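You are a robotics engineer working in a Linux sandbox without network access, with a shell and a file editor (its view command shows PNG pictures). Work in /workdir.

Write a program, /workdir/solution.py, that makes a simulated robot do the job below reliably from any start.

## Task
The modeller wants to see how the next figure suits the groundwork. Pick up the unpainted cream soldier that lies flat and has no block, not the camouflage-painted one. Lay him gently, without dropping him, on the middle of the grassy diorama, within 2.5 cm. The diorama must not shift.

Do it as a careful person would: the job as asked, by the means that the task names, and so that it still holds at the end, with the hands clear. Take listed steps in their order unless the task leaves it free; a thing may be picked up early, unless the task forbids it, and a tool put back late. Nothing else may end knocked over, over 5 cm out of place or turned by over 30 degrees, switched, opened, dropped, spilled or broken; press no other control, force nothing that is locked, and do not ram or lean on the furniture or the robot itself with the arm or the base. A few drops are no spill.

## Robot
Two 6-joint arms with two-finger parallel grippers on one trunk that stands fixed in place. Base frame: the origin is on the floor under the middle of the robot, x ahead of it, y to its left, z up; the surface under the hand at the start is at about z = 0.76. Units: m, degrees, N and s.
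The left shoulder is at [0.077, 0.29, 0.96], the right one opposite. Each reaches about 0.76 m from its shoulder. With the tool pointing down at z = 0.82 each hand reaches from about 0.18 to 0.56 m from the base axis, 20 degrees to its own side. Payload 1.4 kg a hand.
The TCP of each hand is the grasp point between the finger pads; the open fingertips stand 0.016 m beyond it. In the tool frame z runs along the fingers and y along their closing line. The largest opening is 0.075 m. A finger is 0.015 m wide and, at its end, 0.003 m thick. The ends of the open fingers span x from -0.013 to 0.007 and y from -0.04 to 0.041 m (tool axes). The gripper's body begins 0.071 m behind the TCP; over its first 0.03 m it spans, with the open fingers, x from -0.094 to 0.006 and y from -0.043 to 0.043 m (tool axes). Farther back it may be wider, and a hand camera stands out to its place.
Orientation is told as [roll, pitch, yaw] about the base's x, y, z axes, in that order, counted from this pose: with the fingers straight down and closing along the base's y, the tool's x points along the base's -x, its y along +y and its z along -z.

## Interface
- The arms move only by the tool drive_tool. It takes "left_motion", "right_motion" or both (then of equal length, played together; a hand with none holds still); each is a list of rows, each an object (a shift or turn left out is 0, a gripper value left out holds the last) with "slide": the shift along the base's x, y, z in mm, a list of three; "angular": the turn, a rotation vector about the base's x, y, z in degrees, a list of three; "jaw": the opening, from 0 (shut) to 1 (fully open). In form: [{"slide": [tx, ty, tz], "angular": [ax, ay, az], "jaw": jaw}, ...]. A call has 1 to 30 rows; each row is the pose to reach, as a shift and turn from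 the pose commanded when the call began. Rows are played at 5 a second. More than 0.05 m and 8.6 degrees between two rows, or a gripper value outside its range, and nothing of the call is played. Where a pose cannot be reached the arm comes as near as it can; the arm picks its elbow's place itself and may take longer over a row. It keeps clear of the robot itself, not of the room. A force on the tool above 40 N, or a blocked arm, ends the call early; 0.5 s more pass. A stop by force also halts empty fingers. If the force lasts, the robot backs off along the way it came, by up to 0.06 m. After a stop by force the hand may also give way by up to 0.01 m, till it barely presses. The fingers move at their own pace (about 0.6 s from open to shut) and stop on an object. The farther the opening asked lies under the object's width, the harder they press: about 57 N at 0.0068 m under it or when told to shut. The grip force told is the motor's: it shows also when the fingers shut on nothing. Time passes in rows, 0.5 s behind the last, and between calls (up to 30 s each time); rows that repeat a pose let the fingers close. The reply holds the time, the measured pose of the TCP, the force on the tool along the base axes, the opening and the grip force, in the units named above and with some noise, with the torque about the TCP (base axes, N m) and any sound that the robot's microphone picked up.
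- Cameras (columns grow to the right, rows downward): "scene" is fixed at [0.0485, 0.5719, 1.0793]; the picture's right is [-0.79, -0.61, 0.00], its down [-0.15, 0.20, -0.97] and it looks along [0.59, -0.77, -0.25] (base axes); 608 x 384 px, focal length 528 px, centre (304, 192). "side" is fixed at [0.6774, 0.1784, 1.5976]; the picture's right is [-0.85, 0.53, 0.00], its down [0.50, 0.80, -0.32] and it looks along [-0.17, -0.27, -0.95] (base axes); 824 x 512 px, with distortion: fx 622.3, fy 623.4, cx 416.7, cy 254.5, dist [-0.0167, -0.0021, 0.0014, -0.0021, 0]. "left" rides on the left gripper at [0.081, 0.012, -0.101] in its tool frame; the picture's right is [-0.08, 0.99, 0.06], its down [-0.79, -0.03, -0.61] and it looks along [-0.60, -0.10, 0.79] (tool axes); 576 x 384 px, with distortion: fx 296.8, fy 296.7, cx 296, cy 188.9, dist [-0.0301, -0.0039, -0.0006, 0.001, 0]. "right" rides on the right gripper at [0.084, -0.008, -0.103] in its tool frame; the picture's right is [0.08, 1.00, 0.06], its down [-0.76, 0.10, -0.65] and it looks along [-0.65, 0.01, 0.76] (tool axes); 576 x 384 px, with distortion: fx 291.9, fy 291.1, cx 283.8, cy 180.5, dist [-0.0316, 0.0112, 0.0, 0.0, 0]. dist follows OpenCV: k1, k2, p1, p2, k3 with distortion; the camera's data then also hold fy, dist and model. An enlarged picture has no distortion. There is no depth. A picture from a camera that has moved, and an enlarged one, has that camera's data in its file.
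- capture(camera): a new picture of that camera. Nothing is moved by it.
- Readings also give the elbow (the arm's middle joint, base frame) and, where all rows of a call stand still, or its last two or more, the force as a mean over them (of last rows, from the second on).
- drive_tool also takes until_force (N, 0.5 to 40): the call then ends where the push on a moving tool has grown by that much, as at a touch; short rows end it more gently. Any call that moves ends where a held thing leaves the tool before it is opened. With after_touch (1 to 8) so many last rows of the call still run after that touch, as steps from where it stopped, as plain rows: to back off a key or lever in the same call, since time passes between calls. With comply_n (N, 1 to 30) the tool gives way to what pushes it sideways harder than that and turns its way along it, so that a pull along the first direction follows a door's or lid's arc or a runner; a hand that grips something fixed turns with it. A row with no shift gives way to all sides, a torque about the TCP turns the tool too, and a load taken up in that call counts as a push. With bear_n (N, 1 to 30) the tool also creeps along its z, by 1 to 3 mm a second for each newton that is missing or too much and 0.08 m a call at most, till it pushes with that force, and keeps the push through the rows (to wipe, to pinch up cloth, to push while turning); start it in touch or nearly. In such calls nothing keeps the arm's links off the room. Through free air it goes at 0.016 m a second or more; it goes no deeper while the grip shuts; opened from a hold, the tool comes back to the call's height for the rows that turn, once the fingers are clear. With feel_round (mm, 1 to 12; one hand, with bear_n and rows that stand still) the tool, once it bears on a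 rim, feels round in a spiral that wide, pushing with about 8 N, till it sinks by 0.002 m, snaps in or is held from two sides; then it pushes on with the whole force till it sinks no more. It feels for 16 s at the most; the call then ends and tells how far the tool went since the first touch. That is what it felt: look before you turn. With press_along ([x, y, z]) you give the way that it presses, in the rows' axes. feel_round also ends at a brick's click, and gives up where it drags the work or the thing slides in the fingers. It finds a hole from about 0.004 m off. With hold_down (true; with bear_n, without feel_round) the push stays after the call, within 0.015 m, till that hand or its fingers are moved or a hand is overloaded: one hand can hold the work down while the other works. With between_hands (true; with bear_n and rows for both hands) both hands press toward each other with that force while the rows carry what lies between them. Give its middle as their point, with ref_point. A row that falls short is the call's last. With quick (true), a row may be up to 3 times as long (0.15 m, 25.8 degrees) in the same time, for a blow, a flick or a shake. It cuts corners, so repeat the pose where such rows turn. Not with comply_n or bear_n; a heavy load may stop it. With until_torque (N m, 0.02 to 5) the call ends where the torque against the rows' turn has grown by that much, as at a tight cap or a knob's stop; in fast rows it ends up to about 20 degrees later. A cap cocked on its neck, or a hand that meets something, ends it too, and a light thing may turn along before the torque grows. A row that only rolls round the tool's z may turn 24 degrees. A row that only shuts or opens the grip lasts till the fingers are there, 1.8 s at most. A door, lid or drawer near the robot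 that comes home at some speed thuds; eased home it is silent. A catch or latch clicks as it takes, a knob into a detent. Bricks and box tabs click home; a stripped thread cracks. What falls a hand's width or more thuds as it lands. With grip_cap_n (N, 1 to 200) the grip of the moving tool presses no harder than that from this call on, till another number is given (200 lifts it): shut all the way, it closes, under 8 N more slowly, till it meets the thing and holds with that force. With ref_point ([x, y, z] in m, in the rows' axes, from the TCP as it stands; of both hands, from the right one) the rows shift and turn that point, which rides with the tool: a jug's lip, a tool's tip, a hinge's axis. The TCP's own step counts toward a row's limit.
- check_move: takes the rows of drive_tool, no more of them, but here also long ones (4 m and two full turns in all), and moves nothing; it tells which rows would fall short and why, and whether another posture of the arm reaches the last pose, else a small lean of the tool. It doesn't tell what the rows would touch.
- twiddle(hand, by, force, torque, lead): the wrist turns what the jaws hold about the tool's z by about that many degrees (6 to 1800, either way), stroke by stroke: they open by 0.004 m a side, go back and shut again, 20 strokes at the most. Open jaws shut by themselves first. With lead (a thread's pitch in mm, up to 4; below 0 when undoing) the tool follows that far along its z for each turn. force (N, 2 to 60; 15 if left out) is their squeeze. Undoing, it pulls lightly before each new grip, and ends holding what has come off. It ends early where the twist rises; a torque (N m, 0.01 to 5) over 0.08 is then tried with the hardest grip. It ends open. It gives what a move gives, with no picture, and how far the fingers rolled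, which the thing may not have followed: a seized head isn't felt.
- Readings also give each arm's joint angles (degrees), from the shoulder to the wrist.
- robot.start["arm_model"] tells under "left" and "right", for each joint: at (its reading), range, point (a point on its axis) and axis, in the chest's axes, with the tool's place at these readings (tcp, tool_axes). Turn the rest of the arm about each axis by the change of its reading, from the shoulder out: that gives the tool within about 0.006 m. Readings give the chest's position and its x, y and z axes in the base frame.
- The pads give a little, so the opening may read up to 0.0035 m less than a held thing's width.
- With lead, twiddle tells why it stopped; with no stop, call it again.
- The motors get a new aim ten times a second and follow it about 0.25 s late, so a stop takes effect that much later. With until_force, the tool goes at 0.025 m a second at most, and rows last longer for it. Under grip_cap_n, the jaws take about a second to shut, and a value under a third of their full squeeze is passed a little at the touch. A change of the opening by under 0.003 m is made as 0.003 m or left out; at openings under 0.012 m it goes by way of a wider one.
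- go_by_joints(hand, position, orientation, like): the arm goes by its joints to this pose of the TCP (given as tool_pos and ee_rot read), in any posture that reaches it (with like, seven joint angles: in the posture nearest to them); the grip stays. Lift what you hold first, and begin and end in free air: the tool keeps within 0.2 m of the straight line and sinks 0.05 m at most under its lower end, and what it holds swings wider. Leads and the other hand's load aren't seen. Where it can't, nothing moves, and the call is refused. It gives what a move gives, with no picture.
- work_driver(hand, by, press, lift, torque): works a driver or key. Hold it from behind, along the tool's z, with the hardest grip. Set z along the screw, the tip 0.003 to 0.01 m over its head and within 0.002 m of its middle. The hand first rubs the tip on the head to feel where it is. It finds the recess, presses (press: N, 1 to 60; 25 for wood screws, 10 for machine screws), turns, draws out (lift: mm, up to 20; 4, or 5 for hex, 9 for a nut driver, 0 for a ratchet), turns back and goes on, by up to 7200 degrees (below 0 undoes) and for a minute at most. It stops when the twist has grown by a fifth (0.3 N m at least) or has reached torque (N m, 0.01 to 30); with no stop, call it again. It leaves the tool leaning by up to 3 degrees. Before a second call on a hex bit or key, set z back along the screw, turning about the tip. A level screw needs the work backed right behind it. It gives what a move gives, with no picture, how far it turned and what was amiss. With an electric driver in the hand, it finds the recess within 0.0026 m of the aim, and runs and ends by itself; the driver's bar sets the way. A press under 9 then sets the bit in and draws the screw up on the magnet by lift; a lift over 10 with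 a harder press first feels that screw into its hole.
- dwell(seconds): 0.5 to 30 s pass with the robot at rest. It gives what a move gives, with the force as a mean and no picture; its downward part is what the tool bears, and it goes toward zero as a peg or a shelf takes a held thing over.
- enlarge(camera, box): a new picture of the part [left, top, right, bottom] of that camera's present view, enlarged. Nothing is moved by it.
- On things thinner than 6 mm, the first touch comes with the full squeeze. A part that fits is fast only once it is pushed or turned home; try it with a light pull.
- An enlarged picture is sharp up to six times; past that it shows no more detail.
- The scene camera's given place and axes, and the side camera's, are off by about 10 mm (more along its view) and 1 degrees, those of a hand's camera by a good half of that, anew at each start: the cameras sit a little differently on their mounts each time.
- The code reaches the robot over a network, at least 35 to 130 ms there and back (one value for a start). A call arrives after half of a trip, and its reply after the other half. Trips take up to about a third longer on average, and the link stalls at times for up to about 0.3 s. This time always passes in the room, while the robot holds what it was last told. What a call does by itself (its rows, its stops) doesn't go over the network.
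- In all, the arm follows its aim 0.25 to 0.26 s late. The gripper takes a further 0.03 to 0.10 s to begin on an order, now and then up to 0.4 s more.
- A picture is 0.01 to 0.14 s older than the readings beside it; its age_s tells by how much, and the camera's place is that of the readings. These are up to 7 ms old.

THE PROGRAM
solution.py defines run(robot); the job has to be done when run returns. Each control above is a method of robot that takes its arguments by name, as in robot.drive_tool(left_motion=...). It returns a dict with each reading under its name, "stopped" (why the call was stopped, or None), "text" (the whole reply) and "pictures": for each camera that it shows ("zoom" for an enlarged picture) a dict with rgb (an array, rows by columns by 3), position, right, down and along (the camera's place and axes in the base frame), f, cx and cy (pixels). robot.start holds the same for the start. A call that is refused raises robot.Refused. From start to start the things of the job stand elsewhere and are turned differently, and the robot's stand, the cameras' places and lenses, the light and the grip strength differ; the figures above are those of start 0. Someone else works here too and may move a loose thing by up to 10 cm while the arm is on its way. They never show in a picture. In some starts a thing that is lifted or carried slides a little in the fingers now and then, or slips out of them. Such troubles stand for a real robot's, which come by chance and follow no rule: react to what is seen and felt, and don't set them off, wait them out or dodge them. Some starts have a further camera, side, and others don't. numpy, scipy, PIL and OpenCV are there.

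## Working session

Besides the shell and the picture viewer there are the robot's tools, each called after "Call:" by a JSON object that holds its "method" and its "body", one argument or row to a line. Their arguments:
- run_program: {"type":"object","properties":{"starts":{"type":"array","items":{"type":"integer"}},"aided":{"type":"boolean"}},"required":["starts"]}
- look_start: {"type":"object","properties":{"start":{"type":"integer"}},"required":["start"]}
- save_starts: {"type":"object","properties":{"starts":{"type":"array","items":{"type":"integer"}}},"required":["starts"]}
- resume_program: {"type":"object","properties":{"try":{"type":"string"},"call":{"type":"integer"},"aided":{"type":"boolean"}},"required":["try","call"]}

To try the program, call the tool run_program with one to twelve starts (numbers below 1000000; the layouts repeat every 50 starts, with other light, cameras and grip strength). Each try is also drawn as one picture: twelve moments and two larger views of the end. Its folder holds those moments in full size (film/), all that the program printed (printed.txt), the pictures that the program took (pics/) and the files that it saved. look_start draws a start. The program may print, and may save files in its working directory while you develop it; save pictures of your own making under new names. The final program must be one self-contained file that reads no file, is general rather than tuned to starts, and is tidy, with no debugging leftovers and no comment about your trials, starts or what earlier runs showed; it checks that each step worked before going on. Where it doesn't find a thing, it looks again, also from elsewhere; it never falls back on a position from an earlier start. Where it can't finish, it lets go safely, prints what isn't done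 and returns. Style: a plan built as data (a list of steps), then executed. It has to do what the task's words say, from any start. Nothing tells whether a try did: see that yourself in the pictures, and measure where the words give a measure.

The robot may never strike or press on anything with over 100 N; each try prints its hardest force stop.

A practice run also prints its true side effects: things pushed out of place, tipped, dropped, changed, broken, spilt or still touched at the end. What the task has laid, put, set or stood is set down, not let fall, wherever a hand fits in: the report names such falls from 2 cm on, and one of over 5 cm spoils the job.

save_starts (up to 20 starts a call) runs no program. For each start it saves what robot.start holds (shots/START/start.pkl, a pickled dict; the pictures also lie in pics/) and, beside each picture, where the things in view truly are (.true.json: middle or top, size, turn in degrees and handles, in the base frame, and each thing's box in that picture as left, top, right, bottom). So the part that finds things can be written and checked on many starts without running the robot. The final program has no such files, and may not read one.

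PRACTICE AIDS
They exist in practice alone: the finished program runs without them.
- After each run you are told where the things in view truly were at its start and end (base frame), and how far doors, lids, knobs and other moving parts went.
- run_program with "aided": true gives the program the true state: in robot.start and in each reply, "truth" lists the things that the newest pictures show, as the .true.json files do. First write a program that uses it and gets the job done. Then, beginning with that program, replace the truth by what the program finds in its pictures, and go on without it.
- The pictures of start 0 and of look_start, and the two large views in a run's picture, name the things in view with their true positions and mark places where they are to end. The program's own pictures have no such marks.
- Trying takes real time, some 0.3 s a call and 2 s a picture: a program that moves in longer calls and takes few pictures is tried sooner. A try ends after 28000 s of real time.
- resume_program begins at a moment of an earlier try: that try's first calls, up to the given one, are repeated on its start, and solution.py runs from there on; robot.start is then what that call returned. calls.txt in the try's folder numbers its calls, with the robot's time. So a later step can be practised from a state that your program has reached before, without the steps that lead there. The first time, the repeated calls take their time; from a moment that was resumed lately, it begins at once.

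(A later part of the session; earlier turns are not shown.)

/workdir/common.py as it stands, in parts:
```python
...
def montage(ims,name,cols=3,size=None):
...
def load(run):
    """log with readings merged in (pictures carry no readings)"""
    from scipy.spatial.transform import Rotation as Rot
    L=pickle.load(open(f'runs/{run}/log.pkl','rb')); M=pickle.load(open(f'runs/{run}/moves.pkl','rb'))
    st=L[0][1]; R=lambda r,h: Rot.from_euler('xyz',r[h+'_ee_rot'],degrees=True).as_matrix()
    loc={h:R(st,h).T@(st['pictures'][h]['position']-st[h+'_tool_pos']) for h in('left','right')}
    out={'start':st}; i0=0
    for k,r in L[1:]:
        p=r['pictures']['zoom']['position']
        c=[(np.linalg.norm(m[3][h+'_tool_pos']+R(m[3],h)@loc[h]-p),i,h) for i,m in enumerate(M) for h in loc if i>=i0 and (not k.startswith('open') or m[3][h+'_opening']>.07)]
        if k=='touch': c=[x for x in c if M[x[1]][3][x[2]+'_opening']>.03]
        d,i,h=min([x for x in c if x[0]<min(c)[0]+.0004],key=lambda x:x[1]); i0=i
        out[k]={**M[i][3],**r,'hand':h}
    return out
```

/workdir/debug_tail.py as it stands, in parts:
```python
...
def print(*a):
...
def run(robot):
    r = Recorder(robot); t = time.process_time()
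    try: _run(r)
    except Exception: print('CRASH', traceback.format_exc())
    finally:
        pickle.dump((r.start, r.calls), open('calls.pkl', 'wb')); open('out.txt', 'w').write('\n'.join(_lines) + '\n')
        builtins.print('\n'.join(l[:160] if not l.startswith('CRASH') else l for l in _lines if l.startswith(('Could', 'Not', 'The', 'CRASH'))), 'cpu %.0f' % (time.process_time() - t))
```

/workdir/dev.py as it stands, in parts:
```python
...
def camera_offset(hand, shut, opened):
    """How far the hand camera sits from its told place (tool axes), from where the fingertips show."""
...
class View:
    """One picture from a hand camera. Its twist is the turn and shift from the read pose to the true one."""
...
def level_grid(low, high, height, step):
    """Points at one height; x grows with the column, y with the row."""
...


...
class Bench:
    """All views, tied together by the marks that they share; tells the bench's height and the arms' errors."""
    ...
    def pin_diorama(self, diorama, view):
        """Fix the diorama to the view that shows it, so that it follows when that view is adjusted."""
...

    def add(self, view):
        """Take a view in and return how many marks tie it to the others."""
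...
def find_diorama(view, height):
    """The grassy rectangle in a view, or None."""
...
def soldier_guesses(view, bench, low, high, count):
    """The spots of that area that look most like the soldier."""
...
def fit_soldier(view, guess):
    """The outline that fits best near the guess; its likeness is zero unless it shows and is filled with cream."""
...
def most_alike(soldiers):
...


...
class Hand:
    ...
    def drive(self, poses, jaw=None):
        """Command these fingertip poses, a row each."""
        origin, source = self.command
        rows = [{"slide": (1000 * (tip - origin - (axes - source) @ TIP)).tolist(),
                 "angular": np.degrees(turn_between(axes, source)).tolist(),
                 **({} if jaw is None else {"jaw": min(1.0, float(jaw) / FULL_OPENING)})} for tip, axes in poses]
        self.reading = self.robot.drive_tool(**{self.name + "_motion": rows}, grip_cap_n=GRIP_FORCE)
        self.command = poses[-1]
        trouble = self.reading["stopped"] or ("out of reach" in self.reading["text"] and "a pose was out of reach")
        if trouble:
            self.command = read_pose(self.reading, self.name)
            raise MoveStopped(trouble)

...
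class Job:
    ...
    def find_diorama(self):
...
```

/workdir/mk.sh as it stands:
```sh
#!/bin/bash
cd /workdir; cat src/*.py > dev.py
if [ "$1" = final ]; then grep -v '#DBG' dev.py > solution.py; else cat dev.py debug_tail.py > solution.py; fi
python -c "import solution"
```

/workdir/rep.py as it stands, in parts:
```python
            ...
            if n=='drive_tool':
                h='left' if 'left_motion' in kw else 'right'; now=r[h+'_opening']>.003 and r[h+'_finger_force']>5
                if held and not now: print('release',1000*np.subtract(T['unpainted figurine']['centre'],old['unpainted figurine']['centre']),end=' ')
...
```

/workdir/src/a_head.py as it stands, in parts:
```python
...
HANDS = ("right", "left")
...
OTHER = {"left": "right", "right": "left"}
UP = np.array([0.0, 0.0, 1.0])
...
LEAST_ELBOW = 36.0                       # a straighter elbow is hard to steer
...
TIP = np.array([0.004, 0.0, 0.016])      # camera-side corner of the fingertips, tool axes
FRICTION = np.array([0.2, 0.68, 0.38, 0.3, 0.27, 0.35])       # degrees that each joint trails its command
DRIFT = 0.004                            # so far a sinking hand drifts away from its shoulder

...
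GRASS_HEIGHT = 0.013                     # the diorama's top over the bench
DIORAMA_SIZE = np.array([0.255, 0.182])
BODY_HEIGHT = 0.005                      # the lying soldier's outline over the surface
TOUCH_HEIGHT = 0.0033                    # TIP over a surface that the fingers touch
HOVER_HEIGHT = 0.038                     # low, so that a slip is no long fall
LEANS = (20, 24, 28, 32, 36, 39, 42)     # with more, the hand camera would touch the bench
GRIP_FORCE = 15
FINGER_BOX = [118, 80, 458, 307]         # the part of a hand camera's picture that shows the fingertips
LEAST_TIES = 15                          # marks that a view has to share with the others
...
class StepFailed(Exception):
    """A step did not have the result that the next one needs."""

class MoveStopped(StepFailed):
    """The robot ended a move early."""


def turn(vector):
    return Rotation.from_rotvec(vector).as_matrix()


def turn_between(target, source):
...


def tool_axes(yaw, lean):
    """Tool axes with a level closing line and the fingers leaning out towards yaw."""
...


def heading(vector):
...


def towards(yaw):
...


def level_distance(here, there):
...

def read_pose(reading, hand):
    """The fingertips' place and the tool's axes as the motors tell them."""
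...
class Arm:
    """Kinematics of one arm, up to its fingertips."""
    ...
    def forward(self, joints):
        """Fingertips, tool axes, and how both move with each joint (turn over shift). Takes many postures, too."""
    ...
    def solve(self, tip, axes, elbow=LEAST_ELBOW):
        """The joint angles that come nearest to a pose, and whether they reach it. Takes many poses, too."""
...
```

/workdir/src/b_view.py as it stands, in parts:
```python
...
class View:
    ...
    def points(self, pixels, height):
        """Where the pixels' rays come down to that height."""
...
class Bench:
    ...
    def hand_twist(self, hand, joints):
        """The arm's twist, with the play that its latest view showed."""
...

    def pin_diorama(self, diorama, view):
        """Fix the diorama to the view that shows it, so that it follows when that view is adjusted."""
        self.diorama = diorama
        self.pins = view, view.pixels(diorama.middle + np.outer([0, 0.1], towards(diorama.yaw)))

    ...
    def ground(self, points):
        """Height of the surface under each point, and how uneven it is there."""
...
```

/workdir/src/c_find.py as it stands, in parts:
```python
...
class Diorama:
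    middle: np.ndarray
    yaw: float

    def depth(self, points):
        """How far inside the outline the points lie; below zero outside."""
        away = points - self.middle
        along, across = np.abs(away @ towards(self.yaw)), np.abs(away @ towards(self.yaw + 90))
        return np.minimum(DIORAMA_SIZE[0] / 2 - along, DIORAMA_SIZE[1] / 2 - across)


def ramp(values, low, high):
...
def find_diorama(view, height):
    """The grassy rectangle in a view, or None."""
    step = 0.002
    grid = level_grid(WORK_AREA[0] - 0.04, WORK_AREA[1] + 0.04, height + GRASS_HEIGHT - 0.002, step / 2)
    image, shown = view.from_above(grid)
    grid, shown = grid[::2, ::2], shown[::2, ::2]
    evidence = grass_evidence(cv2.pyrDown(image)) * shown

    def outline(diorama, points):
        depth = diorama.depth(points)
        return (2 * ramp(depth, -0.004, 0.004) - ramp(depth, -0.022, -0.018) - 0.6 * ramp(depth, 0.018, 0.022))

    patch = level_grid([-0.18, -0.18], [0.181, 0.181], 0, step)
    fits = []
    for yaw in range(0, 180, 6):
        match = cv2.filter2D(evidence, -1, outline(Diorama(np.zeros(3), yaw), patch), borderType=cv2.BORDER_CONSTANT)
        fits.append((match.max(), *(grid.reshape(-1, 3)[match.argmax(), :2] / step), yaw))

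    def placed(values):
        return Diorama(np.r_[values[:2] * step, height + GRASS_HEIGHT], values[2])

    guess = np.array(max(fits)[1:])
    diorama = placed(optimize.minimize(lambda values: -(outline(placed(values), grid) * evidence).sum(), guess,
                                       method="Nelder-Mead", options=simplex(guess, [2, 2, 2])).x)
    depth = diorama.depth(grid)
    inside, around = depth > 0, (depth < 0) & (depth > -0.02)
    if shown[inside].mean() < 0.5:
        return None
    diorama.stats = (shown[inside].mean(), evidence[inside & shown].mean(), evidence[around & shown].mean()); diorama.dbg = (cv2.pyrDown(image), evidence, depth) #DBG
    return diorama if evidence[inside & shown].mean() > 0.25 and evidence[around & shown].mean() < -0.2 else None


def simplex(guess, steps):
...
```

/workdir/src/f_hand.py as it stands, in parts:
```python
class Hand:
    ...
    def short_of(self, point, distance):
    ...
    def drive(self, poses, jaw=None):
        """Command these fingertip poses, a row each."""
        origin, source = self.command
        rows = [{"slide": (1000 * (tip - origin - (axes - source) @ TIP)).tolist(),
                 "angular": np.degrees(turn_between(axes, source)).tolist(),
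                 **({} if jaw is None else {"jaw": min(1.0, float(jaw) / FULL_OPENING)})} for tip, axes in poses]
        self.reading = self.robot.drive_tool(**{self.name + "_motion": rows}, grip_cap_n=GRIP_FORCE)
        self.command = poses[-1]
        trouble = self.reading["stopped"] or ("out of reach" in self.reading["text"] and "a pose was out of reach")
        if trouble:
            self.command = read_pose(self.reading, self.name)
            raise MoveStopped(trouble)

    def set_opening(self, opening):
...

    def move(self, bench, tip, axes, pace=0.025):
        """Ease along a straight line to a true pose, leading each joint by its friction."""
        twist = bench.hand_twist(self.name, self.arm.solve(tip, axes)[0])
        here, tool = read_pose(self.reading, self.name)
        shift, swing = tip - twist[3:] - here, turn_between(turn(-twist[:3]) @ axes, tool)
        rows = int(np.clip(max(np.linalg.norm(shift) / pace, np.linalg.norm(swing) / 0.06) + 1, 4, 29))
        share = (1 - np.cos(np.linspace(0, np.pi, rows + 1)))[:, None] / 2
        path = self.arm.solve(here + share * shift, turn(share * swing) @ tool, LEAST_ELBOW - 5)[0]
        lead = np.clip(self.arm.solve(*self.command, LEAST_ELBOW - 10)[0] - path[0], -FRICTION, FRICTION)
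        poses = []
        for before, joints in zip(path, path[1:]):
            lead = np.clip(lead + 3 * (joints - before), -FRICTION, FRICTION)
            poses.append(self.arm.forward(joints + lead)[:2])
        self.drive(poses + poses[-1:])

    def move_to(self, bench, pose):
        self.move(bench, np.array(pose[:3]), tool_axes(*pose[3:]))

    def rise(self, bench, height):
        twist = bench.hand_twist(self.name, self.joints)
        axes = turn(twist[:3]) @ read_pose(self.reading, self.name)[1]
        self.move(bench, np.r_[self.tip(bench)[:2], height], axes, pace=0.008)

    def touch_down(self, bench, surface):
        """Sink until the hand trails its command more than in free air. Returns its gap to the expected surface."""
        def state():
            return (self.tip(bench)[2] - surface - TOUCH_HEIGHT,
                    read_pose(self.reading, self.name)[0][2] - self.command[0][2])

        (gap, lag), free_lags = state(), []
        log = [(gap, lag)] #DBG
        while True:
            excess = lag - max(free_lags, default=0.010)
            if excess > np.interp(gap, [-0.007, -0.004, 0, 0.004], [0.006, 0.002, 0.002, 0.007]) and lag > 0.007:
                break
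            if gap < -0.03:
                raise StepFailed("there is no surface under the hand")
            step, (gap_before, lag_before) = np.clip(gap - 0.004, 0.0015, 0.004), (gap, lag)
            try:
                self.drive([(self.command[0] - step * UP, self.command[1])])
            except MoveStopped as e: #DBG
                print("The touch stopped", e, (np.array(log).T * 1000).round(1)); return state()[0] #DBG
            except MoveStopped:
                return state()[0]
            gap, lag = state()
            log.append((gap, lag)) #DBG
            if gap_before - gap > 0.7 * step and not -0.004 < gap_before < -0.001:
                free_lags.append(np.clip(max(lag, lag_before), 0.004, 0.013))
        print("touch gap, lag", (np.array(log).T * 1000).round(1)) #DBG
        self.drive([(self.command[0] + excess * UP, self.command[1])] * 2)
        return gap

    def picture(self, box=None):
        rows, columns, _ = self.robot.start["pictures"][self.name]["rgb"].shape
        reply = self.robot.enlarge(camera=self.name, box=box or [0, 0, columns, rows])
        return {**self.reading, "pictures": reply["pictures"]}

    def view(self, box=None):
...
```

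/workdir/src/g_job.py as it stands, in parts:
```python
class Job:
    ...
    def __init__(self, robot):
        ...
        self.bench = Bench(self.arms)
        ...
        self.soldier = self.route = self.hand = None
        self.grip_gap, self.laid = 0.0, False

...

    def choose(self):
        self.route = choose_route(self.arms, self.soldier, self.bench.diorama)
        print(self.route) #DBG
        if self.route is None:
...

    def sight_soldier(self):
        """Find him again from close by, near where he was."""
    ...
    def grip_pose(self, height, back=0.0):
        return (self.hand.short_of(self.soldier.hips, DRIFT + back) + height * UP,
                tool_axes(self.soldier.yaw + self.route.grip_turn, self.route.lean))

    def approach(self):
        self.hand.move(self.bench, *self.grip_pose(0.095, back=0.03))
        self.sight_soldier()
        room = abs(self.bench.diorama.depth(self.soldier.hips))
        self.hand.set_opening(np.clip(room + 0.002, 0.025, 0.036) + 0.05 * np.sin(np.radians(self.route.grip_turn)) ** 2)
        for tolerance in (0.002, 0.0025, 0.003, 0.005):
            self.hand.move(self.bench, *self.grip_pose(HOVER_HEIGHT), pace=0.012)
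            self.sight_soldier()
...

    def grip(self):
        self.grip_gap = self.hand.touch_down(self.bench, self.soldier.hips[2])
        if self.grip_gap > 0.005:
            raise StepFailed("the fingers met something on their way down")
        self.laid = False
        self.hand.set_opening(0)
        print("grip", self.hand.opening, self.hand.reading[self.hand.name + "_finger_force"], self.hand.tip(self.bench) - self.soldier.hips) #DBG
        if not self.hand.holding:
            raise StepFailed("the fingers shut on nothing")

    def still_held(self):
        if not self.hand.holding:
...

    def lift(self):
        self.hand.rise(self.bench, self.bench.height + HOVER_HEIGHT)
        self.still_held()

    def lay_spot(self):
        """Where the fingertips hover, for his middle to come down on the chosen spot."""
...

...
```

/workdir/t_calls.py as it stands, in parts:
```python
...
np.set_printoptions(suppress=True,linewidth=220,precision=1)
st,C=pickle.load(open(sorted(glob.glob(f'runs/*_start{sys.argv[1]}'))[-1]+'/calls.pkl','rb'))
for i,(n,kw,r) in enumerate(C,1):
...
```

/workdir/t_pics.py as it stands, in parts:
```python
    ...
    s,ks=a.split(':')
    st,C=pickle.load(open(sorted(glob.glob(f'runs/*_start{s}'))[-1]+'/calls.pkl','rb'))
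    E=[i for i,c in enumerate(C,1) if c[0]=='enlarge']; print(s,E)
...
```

```bash
cd /workdir && cat > t_cmd.py <<'E'
import sys,glob
from common import *; from dev import *
np.set_printoptions(suppress=True,linewidth=220,precision=1)
def replay(d):
    st,C=pickle.load(open(d+'/calls.pkl','rb'))
    A={h:Arm(st,h) for h in HANDS}; cmd={h:read_pose(st,h) for h in HANDS}
    for i,(n,kw,r) in enumerate(C,1):
        if n!='drive_tool': continue
        h='left' if 'left_motion' in kw else 'right'; row=kw[h+'_motion'][-1]; p,R=cmd[h]
        R2=turn(np.radians(row['angular']))@R; cmd[h]=c=(p+np.array(row['slide'])/1000+(R2-R)@TIP,R2)
        if r['stopped'] or 'out of reach' in r['text']: cmd[h]=read_pose(r,h)
        yield i,h,A[h],c,kw[h+'_motion'],r
if __name__=='__main__':
  for i,h,A,c,rows,r in replay(sorted(glob.glob(f'runs/*_start{sys.argv[1]}'))[-1]):
    if any(int(a.split('-')[0])<=i<=int(a.split('-')[1]) for a in sys.argv[2:]):
        q=A.solve(*c,15)[0]; m=A.solve(*read_pose(r,h),15)[0]
        print(i,h[0],len(rows),r['time'],'cmd',c[0]*1000,'err',(read_pose(r,h)[0]-c[0])*1000,'qc',q[:4],'qc-qm',(q-m)[:4],r['text'].split('\n')[0][:90])
E
python t_cmd.py 200 66-73 154-159
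```

```text
67 l 6 130.7 cmd [552.1  69.8 871.6] err [4.8 0.3 4.3] qc [28.3 50.7 54.2 52.1] qc-qm [ 0.2 -0.9  2.4 -1.2] time: 130.7
68 l 8 132.9 cmd [587.2  44.8 810. ] err [5.2 0.2 1. ] qc [28.6 68.6 34.2 53.9] qc-qm [ 0.2 -2.7  5.5 -2.6] time: 132.9
70 l 1 135.1 cmd [587.2  44.8 806. ] err [ -0.   3. -10.] qc [28.6 68.6 35.1 53. ] qc-qm [ 0.2 -2.6  3.3 -1.9] time: 135.1
71 l 1 135.8 cmd [587.2  44.8 802. ] err [ 0.8  2.5 -8.7] qc [28.6 68.6 36.  52.1] qc-qm [ 0.2 -2.7  3.6 -2. ] time: 135.8
72 l 1 136.6 cmd [587.2  44.8 798. ] err [ 1.7  2.2 -6.6] qc [28.6 68.7 36.8 51.2] qc-qm [ 0.2 -2.5  3.6 -1.9] time: 136.6
73 l 1 137.3 cmd [587.2  44.8 794. ] err [ 0.7  2.7 -8.3] qc [28.6 68.7 37.6 50.4] qc-qm [ 0.2 -2.5  3.3 -1.9] time: 137.3
155 l 1 297.2 cmd [633.8 100.3 807.3] err [ -7.8   1.8 -18.8] qc [19.2 61.2 52.2 31.6] qc-qm [-0.5 -0.9 -1.8  0.8] time: 297.2
156 l 1 298.0 cmd [633.8 100.3 803.3] err [ -7.6   1.5 -15.3] qc [19.2 61.5 52.7 30.9] qc-qm [-0.5 -0.8 -1.2  0.1] time: 298.0
157 l 1 298.7 cmd [633.8 100.3 799.3] err [ -6.5   1.  -12.9] qc [19.2 61.7 53.1 30.2] qc-qm [-0.5 -0.6 -1.2  0.4] time: 298.7
158 l 1 299.5 cmd [633.8 100.3 795.3] err [-5.1  1.3 -8.9] qc [19.2 62.  53.5 29.6] qc-qm [-0.4 -0.2 -1.2  0.3] time: 299.5
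159 l 1 300.2 cmd [633.8 100.3 791.3] err [-3.9  1.  -5.6] qc [19.2 62.3 53.9 28.9] qc-qm [-0.4 -0.  -0.9  0.2] time: 300.2
```

```bash
cd /workdir && cat > t_creep.py <<'E'
import sys,glob
from common import *; from dev import *; from t_cmd import replay
for d in sorted(glob.glob('runs/00[89]_*')):
    st,C=pickle.load(open(d+'/calls.pkl','rb')); last={}
    loc={h:read_pose(st,h)[1].T@(st['pictures'][h]['position']-read_pose(st,h)[0]) for h in HANDS}; out=[]
    for i,(n,kw,r) in enumerate(C,1):
        if n=='drive_tool': last['left' if 'left_motion' in kw else 'right']=r
        else:
            h=kw['camera']; p,R=read_pose(last[h],h); e=(r['pictures']['zoom']['position']-p-R@loc[h])*1000
            if abs(e).max()>.6: out.append((i,e.round(1).tolist()))
    print(d,out)
    for h in HANDS:
        E=np.array([np.r_[(read_pose(r,h)[0]-c[0])*1000,np.degrees(turn_between(read_pose(r,h)[1],c[1]))] for i,hh,A,c,rows,r in replay(d) if hh==h and len(rows)>3 and 'jaw' not in rows[0]])
        print('  ',h,st[h+'_tool_pos'],st[h+'_ee_rot'],'mean err',E.mean(0))
E
python t_creep.py
```

```text
runs/008_start204 []
   right [0.3657, -0.1457, 0.9414] [0.4, 0.0, 0.2] mean err [-1.1 -0.4 -2.7 -0.2  0.3 -0. ]
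   left [0.3041, 0.138, 1.0027] [0.2, -0.1, -0.2] mean err [ 0.7  0.3  0.2  0.  -0.1  0. ]
runs/009_start200 [(22, [-0.0, 0.1, 0.8]), (119, [-0.0, 0.7, 0.2])]
   right [0.3033, -0.138, 0.9716] [0.5, 0.1, -0.1] mean err [ -3.8  -2.5 -10.7  -0.6   1.4   0.1]
   left [0.2905, 0.1678, 0.9896] [0.3, -0.3, 0.1] mean err [-2.1  2.2 -7.5  0.4  0.9  0. ]
runs/009_start202 []
   right [0.3165, -0.1005, 0.9296] [0.3, 0.2, 0.1] mean err [ 0.5 -0.7 -0.1 -0.   0.  -0. ]
   left [0.3374, 0.2018, 0.9284] [0.4, 0.8, 0.1] mean err [-0.8  0.2 -1.9  0.   0.1 -0. ]
runs/009_start213 []
   right [0.2992, -0.149, 1.0202] [-0.1, -0.2, 0.1] mean err [-0.2 -1.  -1.4  0.   0.3  0. ]
   left [0.3687, 0.1407, 0.9383] [-0.7, -0.3, -0.1] mean err [-1.8 -0.2 -2.8  0.1  0.4  0. ]
runs/009_start216 []
   right [0.3067, -0.132, 0.9551] [0.6, -0.1, -0.2] mean err [ 0.   0.3  0.1 -0.1  0.  -0. ]
   left [0.2979, 0.152, 1.0054] [0.4, -0.2, -0.2] mean err [-0.1  0.5  1.  -0.1 -0.1  0.1]
runs/009_start220 []
   right [0.2386, -0.4894, 1.0047] [-0.7, 0.0, -0.1] mean err [-1.  -0.7 -0.9 -0.1  0.3  0. ]
   left [0.3296, 0.0592, 0.9294] [0.1, -0.4, -0.1] mean err [ 1.2 -0.2 -0.5  0.  -0.2  0.1]
runs/009_start232 []
   right [0.3573, -0.4893, 0.9355] [-0.5, 0.2, -0.2] mean err [-0.1 -0.2  0.2  0.1 -0.   0.1]
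   left [0.3361, 0.2103, 0.978] [0.5, -0.3, 0.1] mean err [-1.   0.1 -2.1  0.1  0.2  0.1]
```

```bash
cd /workdir && cat > t_surv.py <<'E'
import sys,glob,os
from common import *; from dev import *
np.set_printoptions(suppress=True,linewidth=220,precision=1)
def views(d):
    st,C=pickle.load(open(d+'/calls.pkl','rb')); last={}; T={t['name']:t for t in st.get('truth',[])}; P=[]
    for i,(n,kw,r) in enumerate(C,1):
        T={**T,**{t['name']:t for t in r.get('truth',[])}}
        if n=='drive_tool': last['left' if 'left_motion' in kw else 'right']=r
        elif n=='enlarge': P.append((i,kw['camera'],kw['box'],{**last[kw['camera']],'pictures':r['pictures']},T))
    off={h:camera_offset(h,*[p[3] for p in P if p[1]==h and p[2]==FINGER_BOX][-2:]) for h in HANDS}; V=[]
    for i,h,box,r,T in P:
        if box!=FINGER_BOX: v=View(r,h,off[h]); v.i,v.full,v.truth=i,box==[0,0,576,384],T; V.append(v)
    return st,V
def surveys(d):
    st,V=views(d); k=[n for n in range(len(V)-1) if V[n].full and V[n+1].full and V[n].hand=='left' and V[n+1].hand=='right' and V[n+1].i==V[n].i+1]
    return [(st,V[a:b]) for a,b in zip(k,k[1:]+[len(V)])]
if __name__=='__main__':
  ims=[]
  for d in sorted(glob.glob(f'runs/{sys.argv[1]}_*')):
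    S=surveys(d)
    for st,V in (S[0],S[-1] if '216' not in d else S[1]):
        B=Bench({h:Arm(st,h) for h in HANDS}); B.add(V[0]); B.add(V[1]); D=find_diorama(V[0],B.height); B.pin_diorama(D,V[0]); B.add(V[2]); B.add(V[3])
        T=V[3].truth; f=np.array(T['unpainted figurine']['centre']); tr=np.array(T['grassy diorama']['centre'])-f
        so=most_alike(fit_soldier(V[3],g) for g in soldier_guesses(V[3],B,f-.08,f+.08,2))
        print(d[-3:],'dz %.1f'%((B.height-T['blue paper towel']['centre'][2])*1000),'sol',(so.middle-f)[:2]*1000,end=' ')
        for v in V[:3]:
            D=find_diorama(v,B.height)
            print('|',None if D is None else ((D.middle-so.middle-tr)[:2]*1000,round(float(D.stats[0]),2),round(float(getattr(D,'scale',1)),3)),end=' ')
            if D and v is V[2]:
                im,e,dep=D.dbg; im=im.copy(); im[abs(dep)<.001]=255,0,0; y,x=np.unravel_index(dep.argmax(),dep.shape); y,x=map(int,ndimage.center_of_mass(dep>0))
                c=lambda a: np.pad(a,((90,90),(90,90),(0,0)))[y:y+180,x:x+180]
                ims.append(np.hstack([c(im),c(np.dstack([np.uint8(127+127*e)]*3))]))
        print()
  montage(ims,'v/a.png',4,(400,200))
E
python t_surv.py '00[89]' | sed 's/array//g'
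```

```text
204 dz -6.4 sol [11.9  0.1] | (([-1. ,  0.4]), 1.0, 1.0) | (([-1.7, -1.9]), 0.99, 1.0) | (([1.2, 0.5]), 1.0, 1.0) 
204 dz -6.3 sol [ 4.6 -2.8] | (([-2.9,  0.6]), 1.0, 1.0) | (([-2.3, -2. ]), 0.98, 1.0) | (([-1.3, -0. ]), 1.0, 1.0) 
200 dz -3.5 sol [-7.5 16.9] | (([-10.7,  -8.6]), 0.94, 1.0) | (([-9.3, -7.2]), 0.86, 1.0) | (([-9.3, -9.4]), 0.94, 1.0) 
200 dz -6.9 sol [-15.4  10.1] | (([-8.7, -1.7]), 0.95, 1.0) | (([-4.9, -1.6]), 0.64, 1.0) | (([-9. , -0.5]), 0.96, 1.0) 
202 dz 5.2 sol [0.3 2.2] | (([ 1.6, -4.3]), 0.98, 1.0) | (([-0.2, -4.9]), 0.7, 1.0) | (([ 2.1, -4.7]), 0.98, 1.0) 
202 dz 2.5 sol [-1.  -3.8] | (([-4.9, -0.1]), 1.0, 1.0) | (([-6. , -2.9]), 0.68, 1.0) | (([-3.9, -0.9]), 0.99, 1.0) 
213 dz -6.3 sol [-1.8  4.1] | (([-11.6,  -6.6]), 0.9, 1.0) | (([-10.2,  -6.6]), 0.78, 1.0) | (([-10.8,  -6.8]), 0.9, 1.0) 
213 dz -8.1 sol [-19.8   3. ] | (([-5.6,  2.1]), 1.0, 1.0) | (([-2.5, -3.3]), 0.76, 1.0) | (([-5.3,  0.6]), 1.0, 1.0) 
216 dz -4.1 sol [3.8 3.1] | (([-3.2, -2.2]), 1.0, 1.0) | (([-3. , -5.9]), 0.96, 1.0) | (([-2.9, -2.5]), 1.0, 1.0) 
216 dz -2.8 sol [-2.2  2.9] | (([-4.3, -2.7]), 0.98, 1.0) | (([-4.1, -5.3]), 0.97, 1.0) | (([-3.9, -2.7]), 0.98, 1.0) 
220 dz 0.6 sol [-1.3 14. ] | (([-3.5, -5.9]), 1.0, 1.0) | (([-2.4, -8.2]), 0.98, 1.0) | (([-2.7, -6.1]), 1.0, 1.0) 
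220 dz -0.2 sol [-10.3   3.3] | (([-0.9,  1. ]), 0.99, 1.0) | (([-0.8, -2.4]), 0.94, 1.0) | (([0.4, 1.7]), 0.99, 1.0) 
232 dz -4.7 sol [-3.9 -0.5] | (([-0.7, -3.2]), 1.0, 1.0) | (([-0.4, -5.9]), 0.96, 1.0) | (([ 0.5, -3.7]), 1.0, 1.0) 
232 dz -3.4 sol [-4.2 -1.8] | (([-5.6, -0.5]), 1.0, 1.0) | (([-4.4, -3.8]), 0.92, 1.0) | (([-4.6, -1.3]), 1.0, 1.0) 
```

View /workdir/v/a.png

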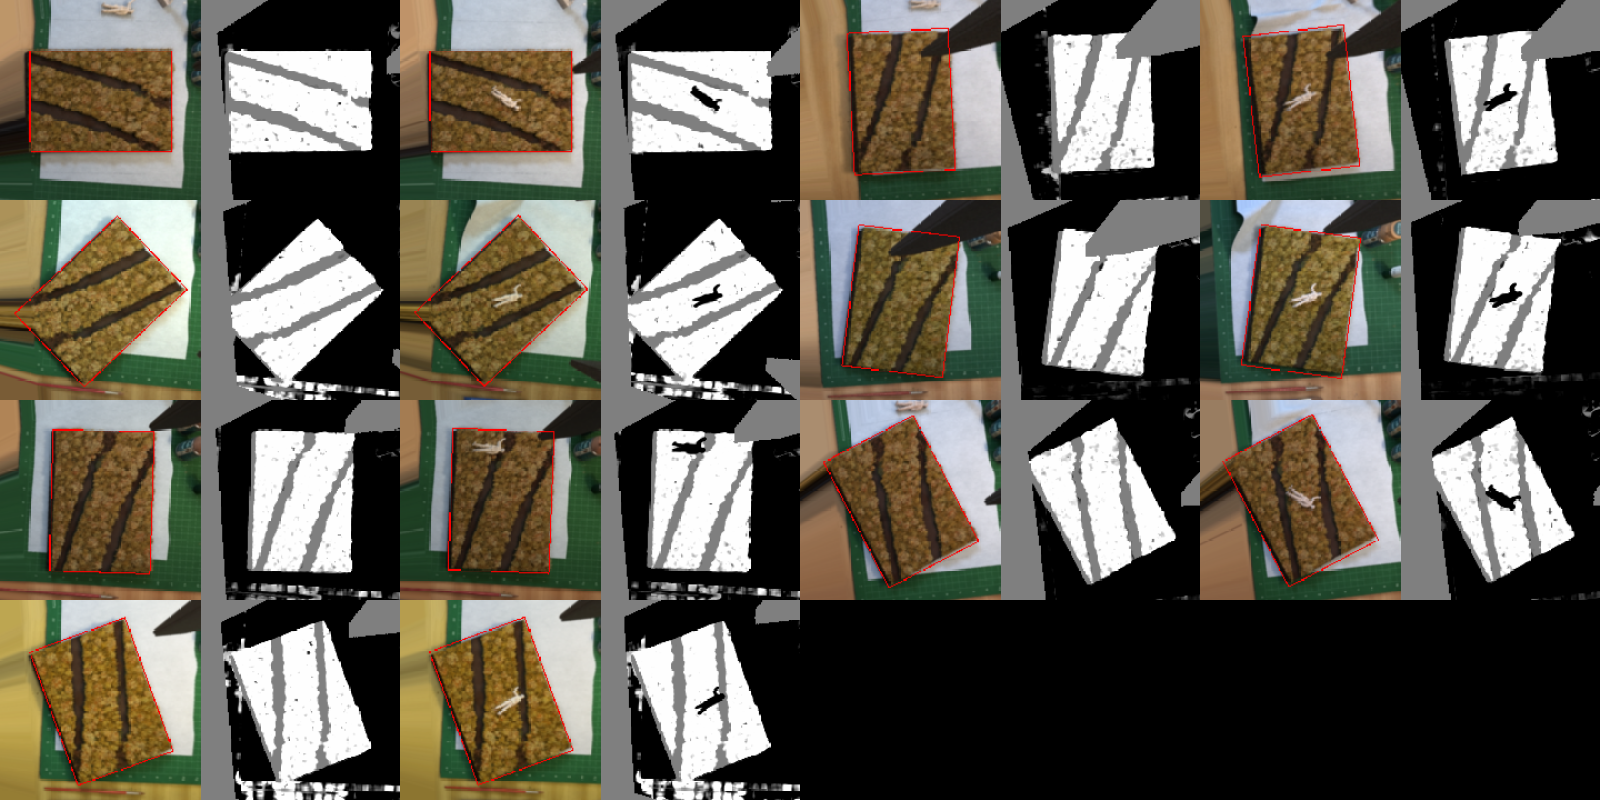

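```bash
cd /workdir && python - <<'E'
p='/workdir/src/c_find.py'; s=open(p).read()
s=s.replace('''    yaw: float

''','''    yaw: float
    size: tuple = DIORAMA_SIZE

''',1).replace("np.minimum(DIORAMA_SIZE[0] / 2 - along, DIORAMA_SIZE[1] / 2 - across)","np.minimum(self.size[0] / 2 - along, self.size[1] / 2 - across)")
a=s.index('    def outline(diorama'); b=s.index('    depth = diorama.depth(grid)')
s=s[:a]+'''    patch = level_grid([-0.18, -0.18], [0.181, 0.181], 0, step)
    fits = []
    for yaw in range(0, 180, 6):
        depth = Diorama(np.zeros(3), yaw).depth(patch)
        outline = 2 * ramp(depth, -0.004, 0.004) - ramp(depth, -0.022, -0.018) - 0.6 * ramp(depth, 0.018, 0.022)
        match = cv2.filter2D(evidence, -1, outline, borderType=cv2.BORDER_CONSTANT)
        fits.append((match.max(), *(grid.reshape(-1, 3)[match.argmax(), :2] / step), yaw, 0, 0))

    def placed(values):
        return Diorama(np.r_[values[:2] * step, height + GRASS_HEIGHT], values[2], DIORAMA_SIZE + values[3:] * step)

    def misfit(values):
        covered = ramp(placed(values).depth(grid[shown]), -0.003, 0.003)
        return covered @ (0.5 - np.maximum(evidence[shown], 0)) + 0.3 * values[3:] @ values[3:]

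    guess = np.array(max(fits)[1:])
    diorama = placed(optimize.minimize(misfit, guess, method="Nelder-Mead", options=simplex(guess, [2] * 5)).x)
    diorama.scale = np.mean(diorama.size / np.array(DIORAMA_SIZE)) #DBG
'''+s[b:]
s=s.replace("* shown\n\n    patch","* shown\n    patch").replace("height + GRASS_HEIGHT - 0.002","height + GRASS_HEIGHT")
open(p,'w').write(s)
E
sed -i 's/^DIORAMA_SIZE = .*/DIORAMA_SIZE = (0.255, 0.182)/' src/a_head.py; ./mk.sh; python t_surv.py '00[89]' | sed 's/array//g; s/[(),]//g'
```

```text
204 dz -6.4 sol [11.   0.3] | [-1.5  0.9] 1.0 0.979 | [-1.1 -2.7] 0.99 0.986 | [-0.9  0.7] 1.0 0.988 
204 dz -6.2 sol [ 5.2 -2.4] | [-1.7  1. ] 1.0 0.969 | [-1.4 -3.1] 0.98 0.976 | [-1.3  0.6] 1.0 0.974 
200 dz -3.4 sol [-7. 17.] | [-8.7 -8.2] 0.94 0.924 | [-8.7 -9.1] 0.86 0.943 | [-6.9 -8.6] 0.94 0.94 
200 dz -6.7 sol [-16.4   9.9] | [-9.1  0.4] 0.96 0.907 | [-9.3 -4.8] 0.63 0.919 | [-7.3  0.1] 0.96 0.922 
202 dz 5.2 sol [0.5 1.7] | [ 0.7 -4.6] 0.99 0.958 | [-3.4 -3.4] 0.69 0.982 | [ 1.2 -5. ] 0.99 0.96 
202 dz 2.6 sol [-1.2 -3.9] | [-4.1 -1.5] 1.0 0.947 | [-9.4 -0. ] 0.66 0.982 | [-3.7 -1.6] 0.99 0.95 
213 dz -6.3 sol [-2.1  4.2] | [-11.2  -6. ] 0.91 0.943 | [-10.   -8.4] 0.78 0.955 | [-10.2  -5.9] 0.91 0.948 
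213 dz -7.8 sol [-22.3   2.3] | [-4.7 -2. ] 1.0 0.915 | [-3.3 -6.1] 0.75 0.928 | [-3.6 -2.7] 1.0 0.923 
216 dz -4.5 sol [3.9 3.4] | [-3.2 -2.4] 1.0 0.963 | [-2.9 -5.7] 0.96 0.967 | [-2.7 -2.9] 1.0 0.967 
216 dz -2.8 sol [-2.1  2.8] | [-3.5 -2.6] 0.99 0.949 | [-3.4 -5.3] 0.97 0.954 | [-3.3 -2.7] 0.99 0.953 
220 dz 0.5 sol [-1.9 12.3] | [-2.6 -5.7] 1.0 0.939 | [-2.4 -7.9] 0.98 0.948 | [-1.9 -6.1] 1.0 0.948 
220 dz 0.0 sol [-9.7  3.9] | [-0.8  0.1] 1.0 0.929 | [-0.9 -2.9] 0.96 0.939 | [-0.  -0.1] 1.0 0.938 
232 dz -4.3 sol [-3.2 -0.9] | [-0.5 -3.4] 1.0 0.958 | [-1.4 -5.6] 0.97 0.967 | [ 0.1 -3.7] 1.0 0.963 
232 dz -3.4 sol [-4.2 -1.8] | [-4.4 -0.7] 1.0 0.949 | [-4.9 -3.6] 0.93 0.959 | [-3.9 -1.2] 1.0 0.953 
```

```bash
cd /workdir && python - <<'E'
import re
def sub(p,a,b,new):
    s=open(p).read(); i=s.index(a); j=s.index(b,i); open(p,'w').write(s[:i]+new+s[j:])
def rep(p,a,b):
    s=open(p).read(); assert a in s,(p,a); open(p,'w').write(s.replace(a,b))
H='src/a_head.py'; F='src/f_hand.py'; G='src/g_job.py'
rep('src/c_find.py',"WORK_AREA[1] + 0.04, height + GRASS_HEIGHT,","WORK_AREA[1] + 0.04, height + RIM_HEIGHT,")
rep(H,"DIORAMA_SIZE =","RIM_HEIGHT = 0.0095\nDIORAMA_SIZE =")
sub(H,"TOUCH_HEIGHT =","HOVER_HEIGHT","GRIP_HEIGHT = 0.004                      # TIP over the surface: the fingers must not drag what he lies on\n")
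sub(H,"LEANS =","GRIP_FORCE","LEANS = (28, 32, 36, 39, 42)             # with much more, the hand camera would touch the bench\n")
rep(H,"DRIFT = 0.004 ","DRIFT = 0.002 ")
rep(H,'''class MoveStopped(StepFailed):
    """The robot ended a move early."""


''','')
rep(F,"raise MoveStopped","raise StepFailed")
sub(F,"    def move(self","    def move_to",'''    def move(self, bench, tip, axes, pace=0.018):
        """Ease along a straight line to a true pose, or as near as the arm gets, leading each joint by its friction."""
        here, tool = read_pose(self.reading, self.name)
        goal = bench.solve(self.name, tip, axes)[0]
        tip, axes, _ = self.arm.forward(goal)
        shift, swing = tip - here, turn_between(axes, tool)
        way = max(np.linalg.norm(shift), 0.3 * np.linalg.norm(swing), 0.006 * np.abs(goal - self.joints).max())
        share = (1 - np.cos(np.linspace(0, np.pi, int(np.clip(way / pace + 2, 6, 30)))))[:, None] / 2
        path = self.arm.solve(here + share * shift, turn(share * swing) @ tool, LEAST_ELBOW - 10)[0]
        lead = np.clip(self.arm.solve(*self.command, LEAST_ELBOW - 10)[0] - path[0], -FRICTION, FRICTION)
        poses = []
        for before, joints in zip(path, path[1:]):
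            lead = np.clip(lead + 3 * (joints - before), -FRICTION, FRICTION)
            poses.append(self.arm.forward(joints + lead)[:2])
        self.drive(poses + poses[-1:])
        here, tool = read_pose(self.reading, self.name)
        print("   moved", self.name, len(poses), ((here - tip) * 1000).round(1), self.joints) #DBG
        # The robot does not tell its commanded pose, so a part of each miss is put down to that.
        self.command = self.command[0] + 0.35 * (here - tip), turn(0.35 * turn_between(tool, axes)) @ self.command[1]

''')
sub(F,"    def touch_down","    def picture",'''    def sink(self, bench, height):
        """Bring the fingertips down to a height without pressing; returns how far over it they have stopped."""
        log = [] #DBG
        while (gap := self.tip(bench)[2] - height) > 0.0025:
            log.append((gap, read_pose(self.reading, self.name)[0][2] - self.command[0][2])) #DBG
            if read_pose(self.reading, self.name)[0][2] - self.command[0][2] > 0.017:
                print("The sink is blocked", (np.array(log).T * 1000).round(1)) #DBG
                return gap
            self.drive([(self.command[0] - np.clip(0.4 * gap - 0.001, 0.0012, 0.005) * UP, self.command[1])])
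        print("sink gap, lag", (np.array(log).T * 1000).round(1)) #DBG
        # The big joints move in jerks, so the wrist alone makes the last millimetres.
        wrist = self.joints[3]
        log = [] #DBG
        for _ in range(12):
            gap, motion = self.tip(bench)[2] - height, np.radians(self.arm.forward(self.joints)[2][:, 3])
            log.append((gap * 1000, wrist - self.joints[3])) #DBG
            if abs(gap) < 0.0005 or abs(wrist - self.joints[3]) > 1.5:
                break
            nod = np.clip(-gap / motion[5], -0.5, 0.5)
            wrist += nod
            self.drive([(self.command[0] + nod * motion[3:], turn(nod * motion[:3]) @ self.command[1])])
        print("touch gap, lag", np.array(log).T.round(1)) #DBG
        return gap

''')
rep('src/b_view.py',"    def pin_diorama",'''    def solve(self, hand, tip, axes):
        """The joint readings at which the hand truly has this pose (or poses), and whether the arm gets there."""
        arm = self.arms[hand]
        place = tip.reshape(-1, 3).mean(axis=0)
        typical = axes if axes.ndim == 2 else tool_axes(heading(place - arm.points[0]), LEANS[-1])
        twist = self.hand_twist(hand, arm.solve(place, typical)[0])
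        return arm.solve(tip - twist[3:], turn(-twist[:3]) @ axes)

    def pin_diorama''')
sub(G,"    def choose(self","        print(self.route)",'''    def choose(self):
        self.route = choose_route(self.bench, HANDS, self.soldier)
''')
rep(G,"DRIFT + back)","DRIFT + 0.002 + back)")
rep(G,'''        self.sight_soldier()
        room =''','''        self.sight_soldier()
        self.route = choose_route(self.bench, [self.hand.name], self.soldier) or self.route
        print(self.route) #DBG
        room =''')
sub(G,"    def grip(self","    def still_held",'''    def grip(self):
        if self.hand.sink(self.bench, self.soldier.hips[2] + GRIP_HEIGHT) > 0.0025:
            raise StepFailed("the fingers met something on their way down")
        self.laid = False
        self.hand.set_opening(0)
        self.hang = self.hand.tip(self.bench)[2] - self.soldier.hips[2]
        print("grip", self.hand.opening, self.hand.reading[self.hand.name + "_finger_force"], (1000 * (self.hand.tip(self.bench) - self.soldier.hips)).round(1)) #DBG
        if not self.hand.holding or self.hand.opening < 0.009:
            raise StepFailed("the fingers do not hold him by his sides")

''')
rep(G,"self.grip_gap, self.laid = 0.0, False","self.hang = 0.0             # how far the held soldier reaches below TIP\n        self.laid = False")
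sub(G,"    def lay_spot","        self.still_held()\n        self.hand.set_opening",'''    def lay_pose(self):
        """Where the hand hovers for his middle to come down on the spot, leaning a little more to reach a far one."""
        laid = replace(self.soldier, yaw=self.route.yaw - self.route.grip_turn)
        hips = self.bench.diorama.middle + self.route.spot + laid.hips - laid.middle
        for short in np.arange(0, 0.03, 0.003):
            for lean in self.route.lean + np.array([0, 2, 4]):
                pose = (np.r_[self.hand.short_of(hips, DRIFT + 0.002 + short)[:2], self.bench.height + HOVER_HEIGHT],
                        tool_axes(self.route.yaw, lean))
                if self.bench.solve(self.hand.name, *pose)[1]:
                    print("   lay pose short", short, "lean", lean) #DBG
                    return pose
        raise StepFailed("the hand does not reach the spot")

    def carry(self):
        for tolerance in (0.008, 0.010, 0.015):
            self.hand.move(self.bench, *self.lay_pose(), pace=0.010)
            self.still_held()
            if self.bench.add(self.hand.view()) < LEAST_TIES:
                raise StepFailed("the view over the diorama does not match the survey")
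            print("over", (1000 * (self.hand.tip(self.bench) - self.lay_pose()[0])).round(1), self.hand.opening) #DBG
            if level_distance(self.hand.tip(self.bench), self.lay_pose()[0]) < tolerance:
                return
        raise StepFailed("the hand does not come over the spot")

    def lay(self):
        self.hand.sink(self.bench, self.bench.ground(self.hand.tip(self.bench))[0] + self.hang)
''')
rep(G,"pace=0.012","pace=0.008")
E
cat > src/e_route.py <<'E'
@dataclass
class Route:
    hand: str
    lean: float             # for both ends, so that he is laid as flat as he was taken
    grip_turn: float        # the hand's yaw against the soldier's
    spot: np.ndarray        # where he is laid, from the diorama's middle
    yaw: float              # the hand's yaw there


def reach_costs(bench, hand, places, yaws):
    """A table over LEANS and the places: zero where the hand can hover there, else infinite."""
    places = places * [1, 1, 0] + np.outer(np.full(len(yaws), bench.height + HOVER_HEIGHT), UP)
    return np.array([np.where(bench.solve(hand, places, tool_axes(yaws, lean))[1], 0, np.inf) for lean in LEANS])


def middle_spots(bench, hand):
    """The middle as a spot, the hand's yaw there, and a table of costs that grow as its reach gets scarce."""
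    spare, scarce = np.array([(15, 0), (8, 5), (0, 10), (-8, 14), (-16, 20), (-24, 30), (-30, 45)]).T
    yaw = heading(bench.diorama.middle - bench.arms[hand].points[0])
    places = bench.diorama.middle + np.outer(spare / 1000, towards(yaw))
    costs = reach_costs(bench, hand, places, np.full(len(places), yaw)) + scarce
    return np.zeros((1, 3)), [yaw], costs.min(axis=1, keepdims=True)


def relay_spots(bench, hand):
    """The same for spots on the grass from which the other hand can take him on to the middle."""
    middle, turns = bench.diorama.middle, np.arange(-40.0, 41.0, 10.0)
    grid = level_grid([-0.12, -0.12], [0.121, 0.121], 0, 0.03).reshape(-1, 3)
    grid = grid[bench.diorama.depth(middle + grid) > 0.035]
    spots, yaws = np.repeat(grid, len(turns), axis=0), np.tile(turns, len(grid))
    onward = np.array(LEANS)[:, None] + middle_spots(bench, OTHER[hand])[2]
    onward = (onward + reach_costs(bench, OTHER[hand], middle + spots, yaws)).min(axis=0)
    return spots, yaws, reach_costs(bench, hand, middle + spots, yaws) + onward


def choose_route(bench, hands, soldier):
    """The easiest way to the middle with one hand; failing that, to a spot that both hands reach."""
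    across = [(about + skew, 0.03 * skew ** 2) for about in (0, 180) for skew in range(-40, 41, 10)]
    lengthwise = [(about + skew, 40 + abs(skew)) for about in (-90, 90) for skew in (-10, 0, 10)]
    turns, awkward = np.array(across + lengthwise).T
    grips = {hand: reach_costs(bench, hand, soldier.hips, soldier.yaw + turns) + awkward for hand in hands}
    for spots_of in (middle_spots, relay_spots):
        routes = []
        for hand in hands:
            spots, yaws, lays = spots_of(bench, hand)
            routes += [(lean + grip.min() + lay.min(),
                        Route(hand, lean, turns[grip.argmin()], spots[lay.argmin()], yaws[lay.argmin()]))
                       for lean, grip, lay in zip(LEANS, grips[hand], lays)]
        cost, route = min(routes, key=lambda option: option[0])
        if np.isfinite(cost):
            return route
    return None


E
./mk.sh && sed -i "s/l\[:160\] if not/l[:110] if not/" debug_tail.py && ./mk.sh
```

```text
(no output)
```

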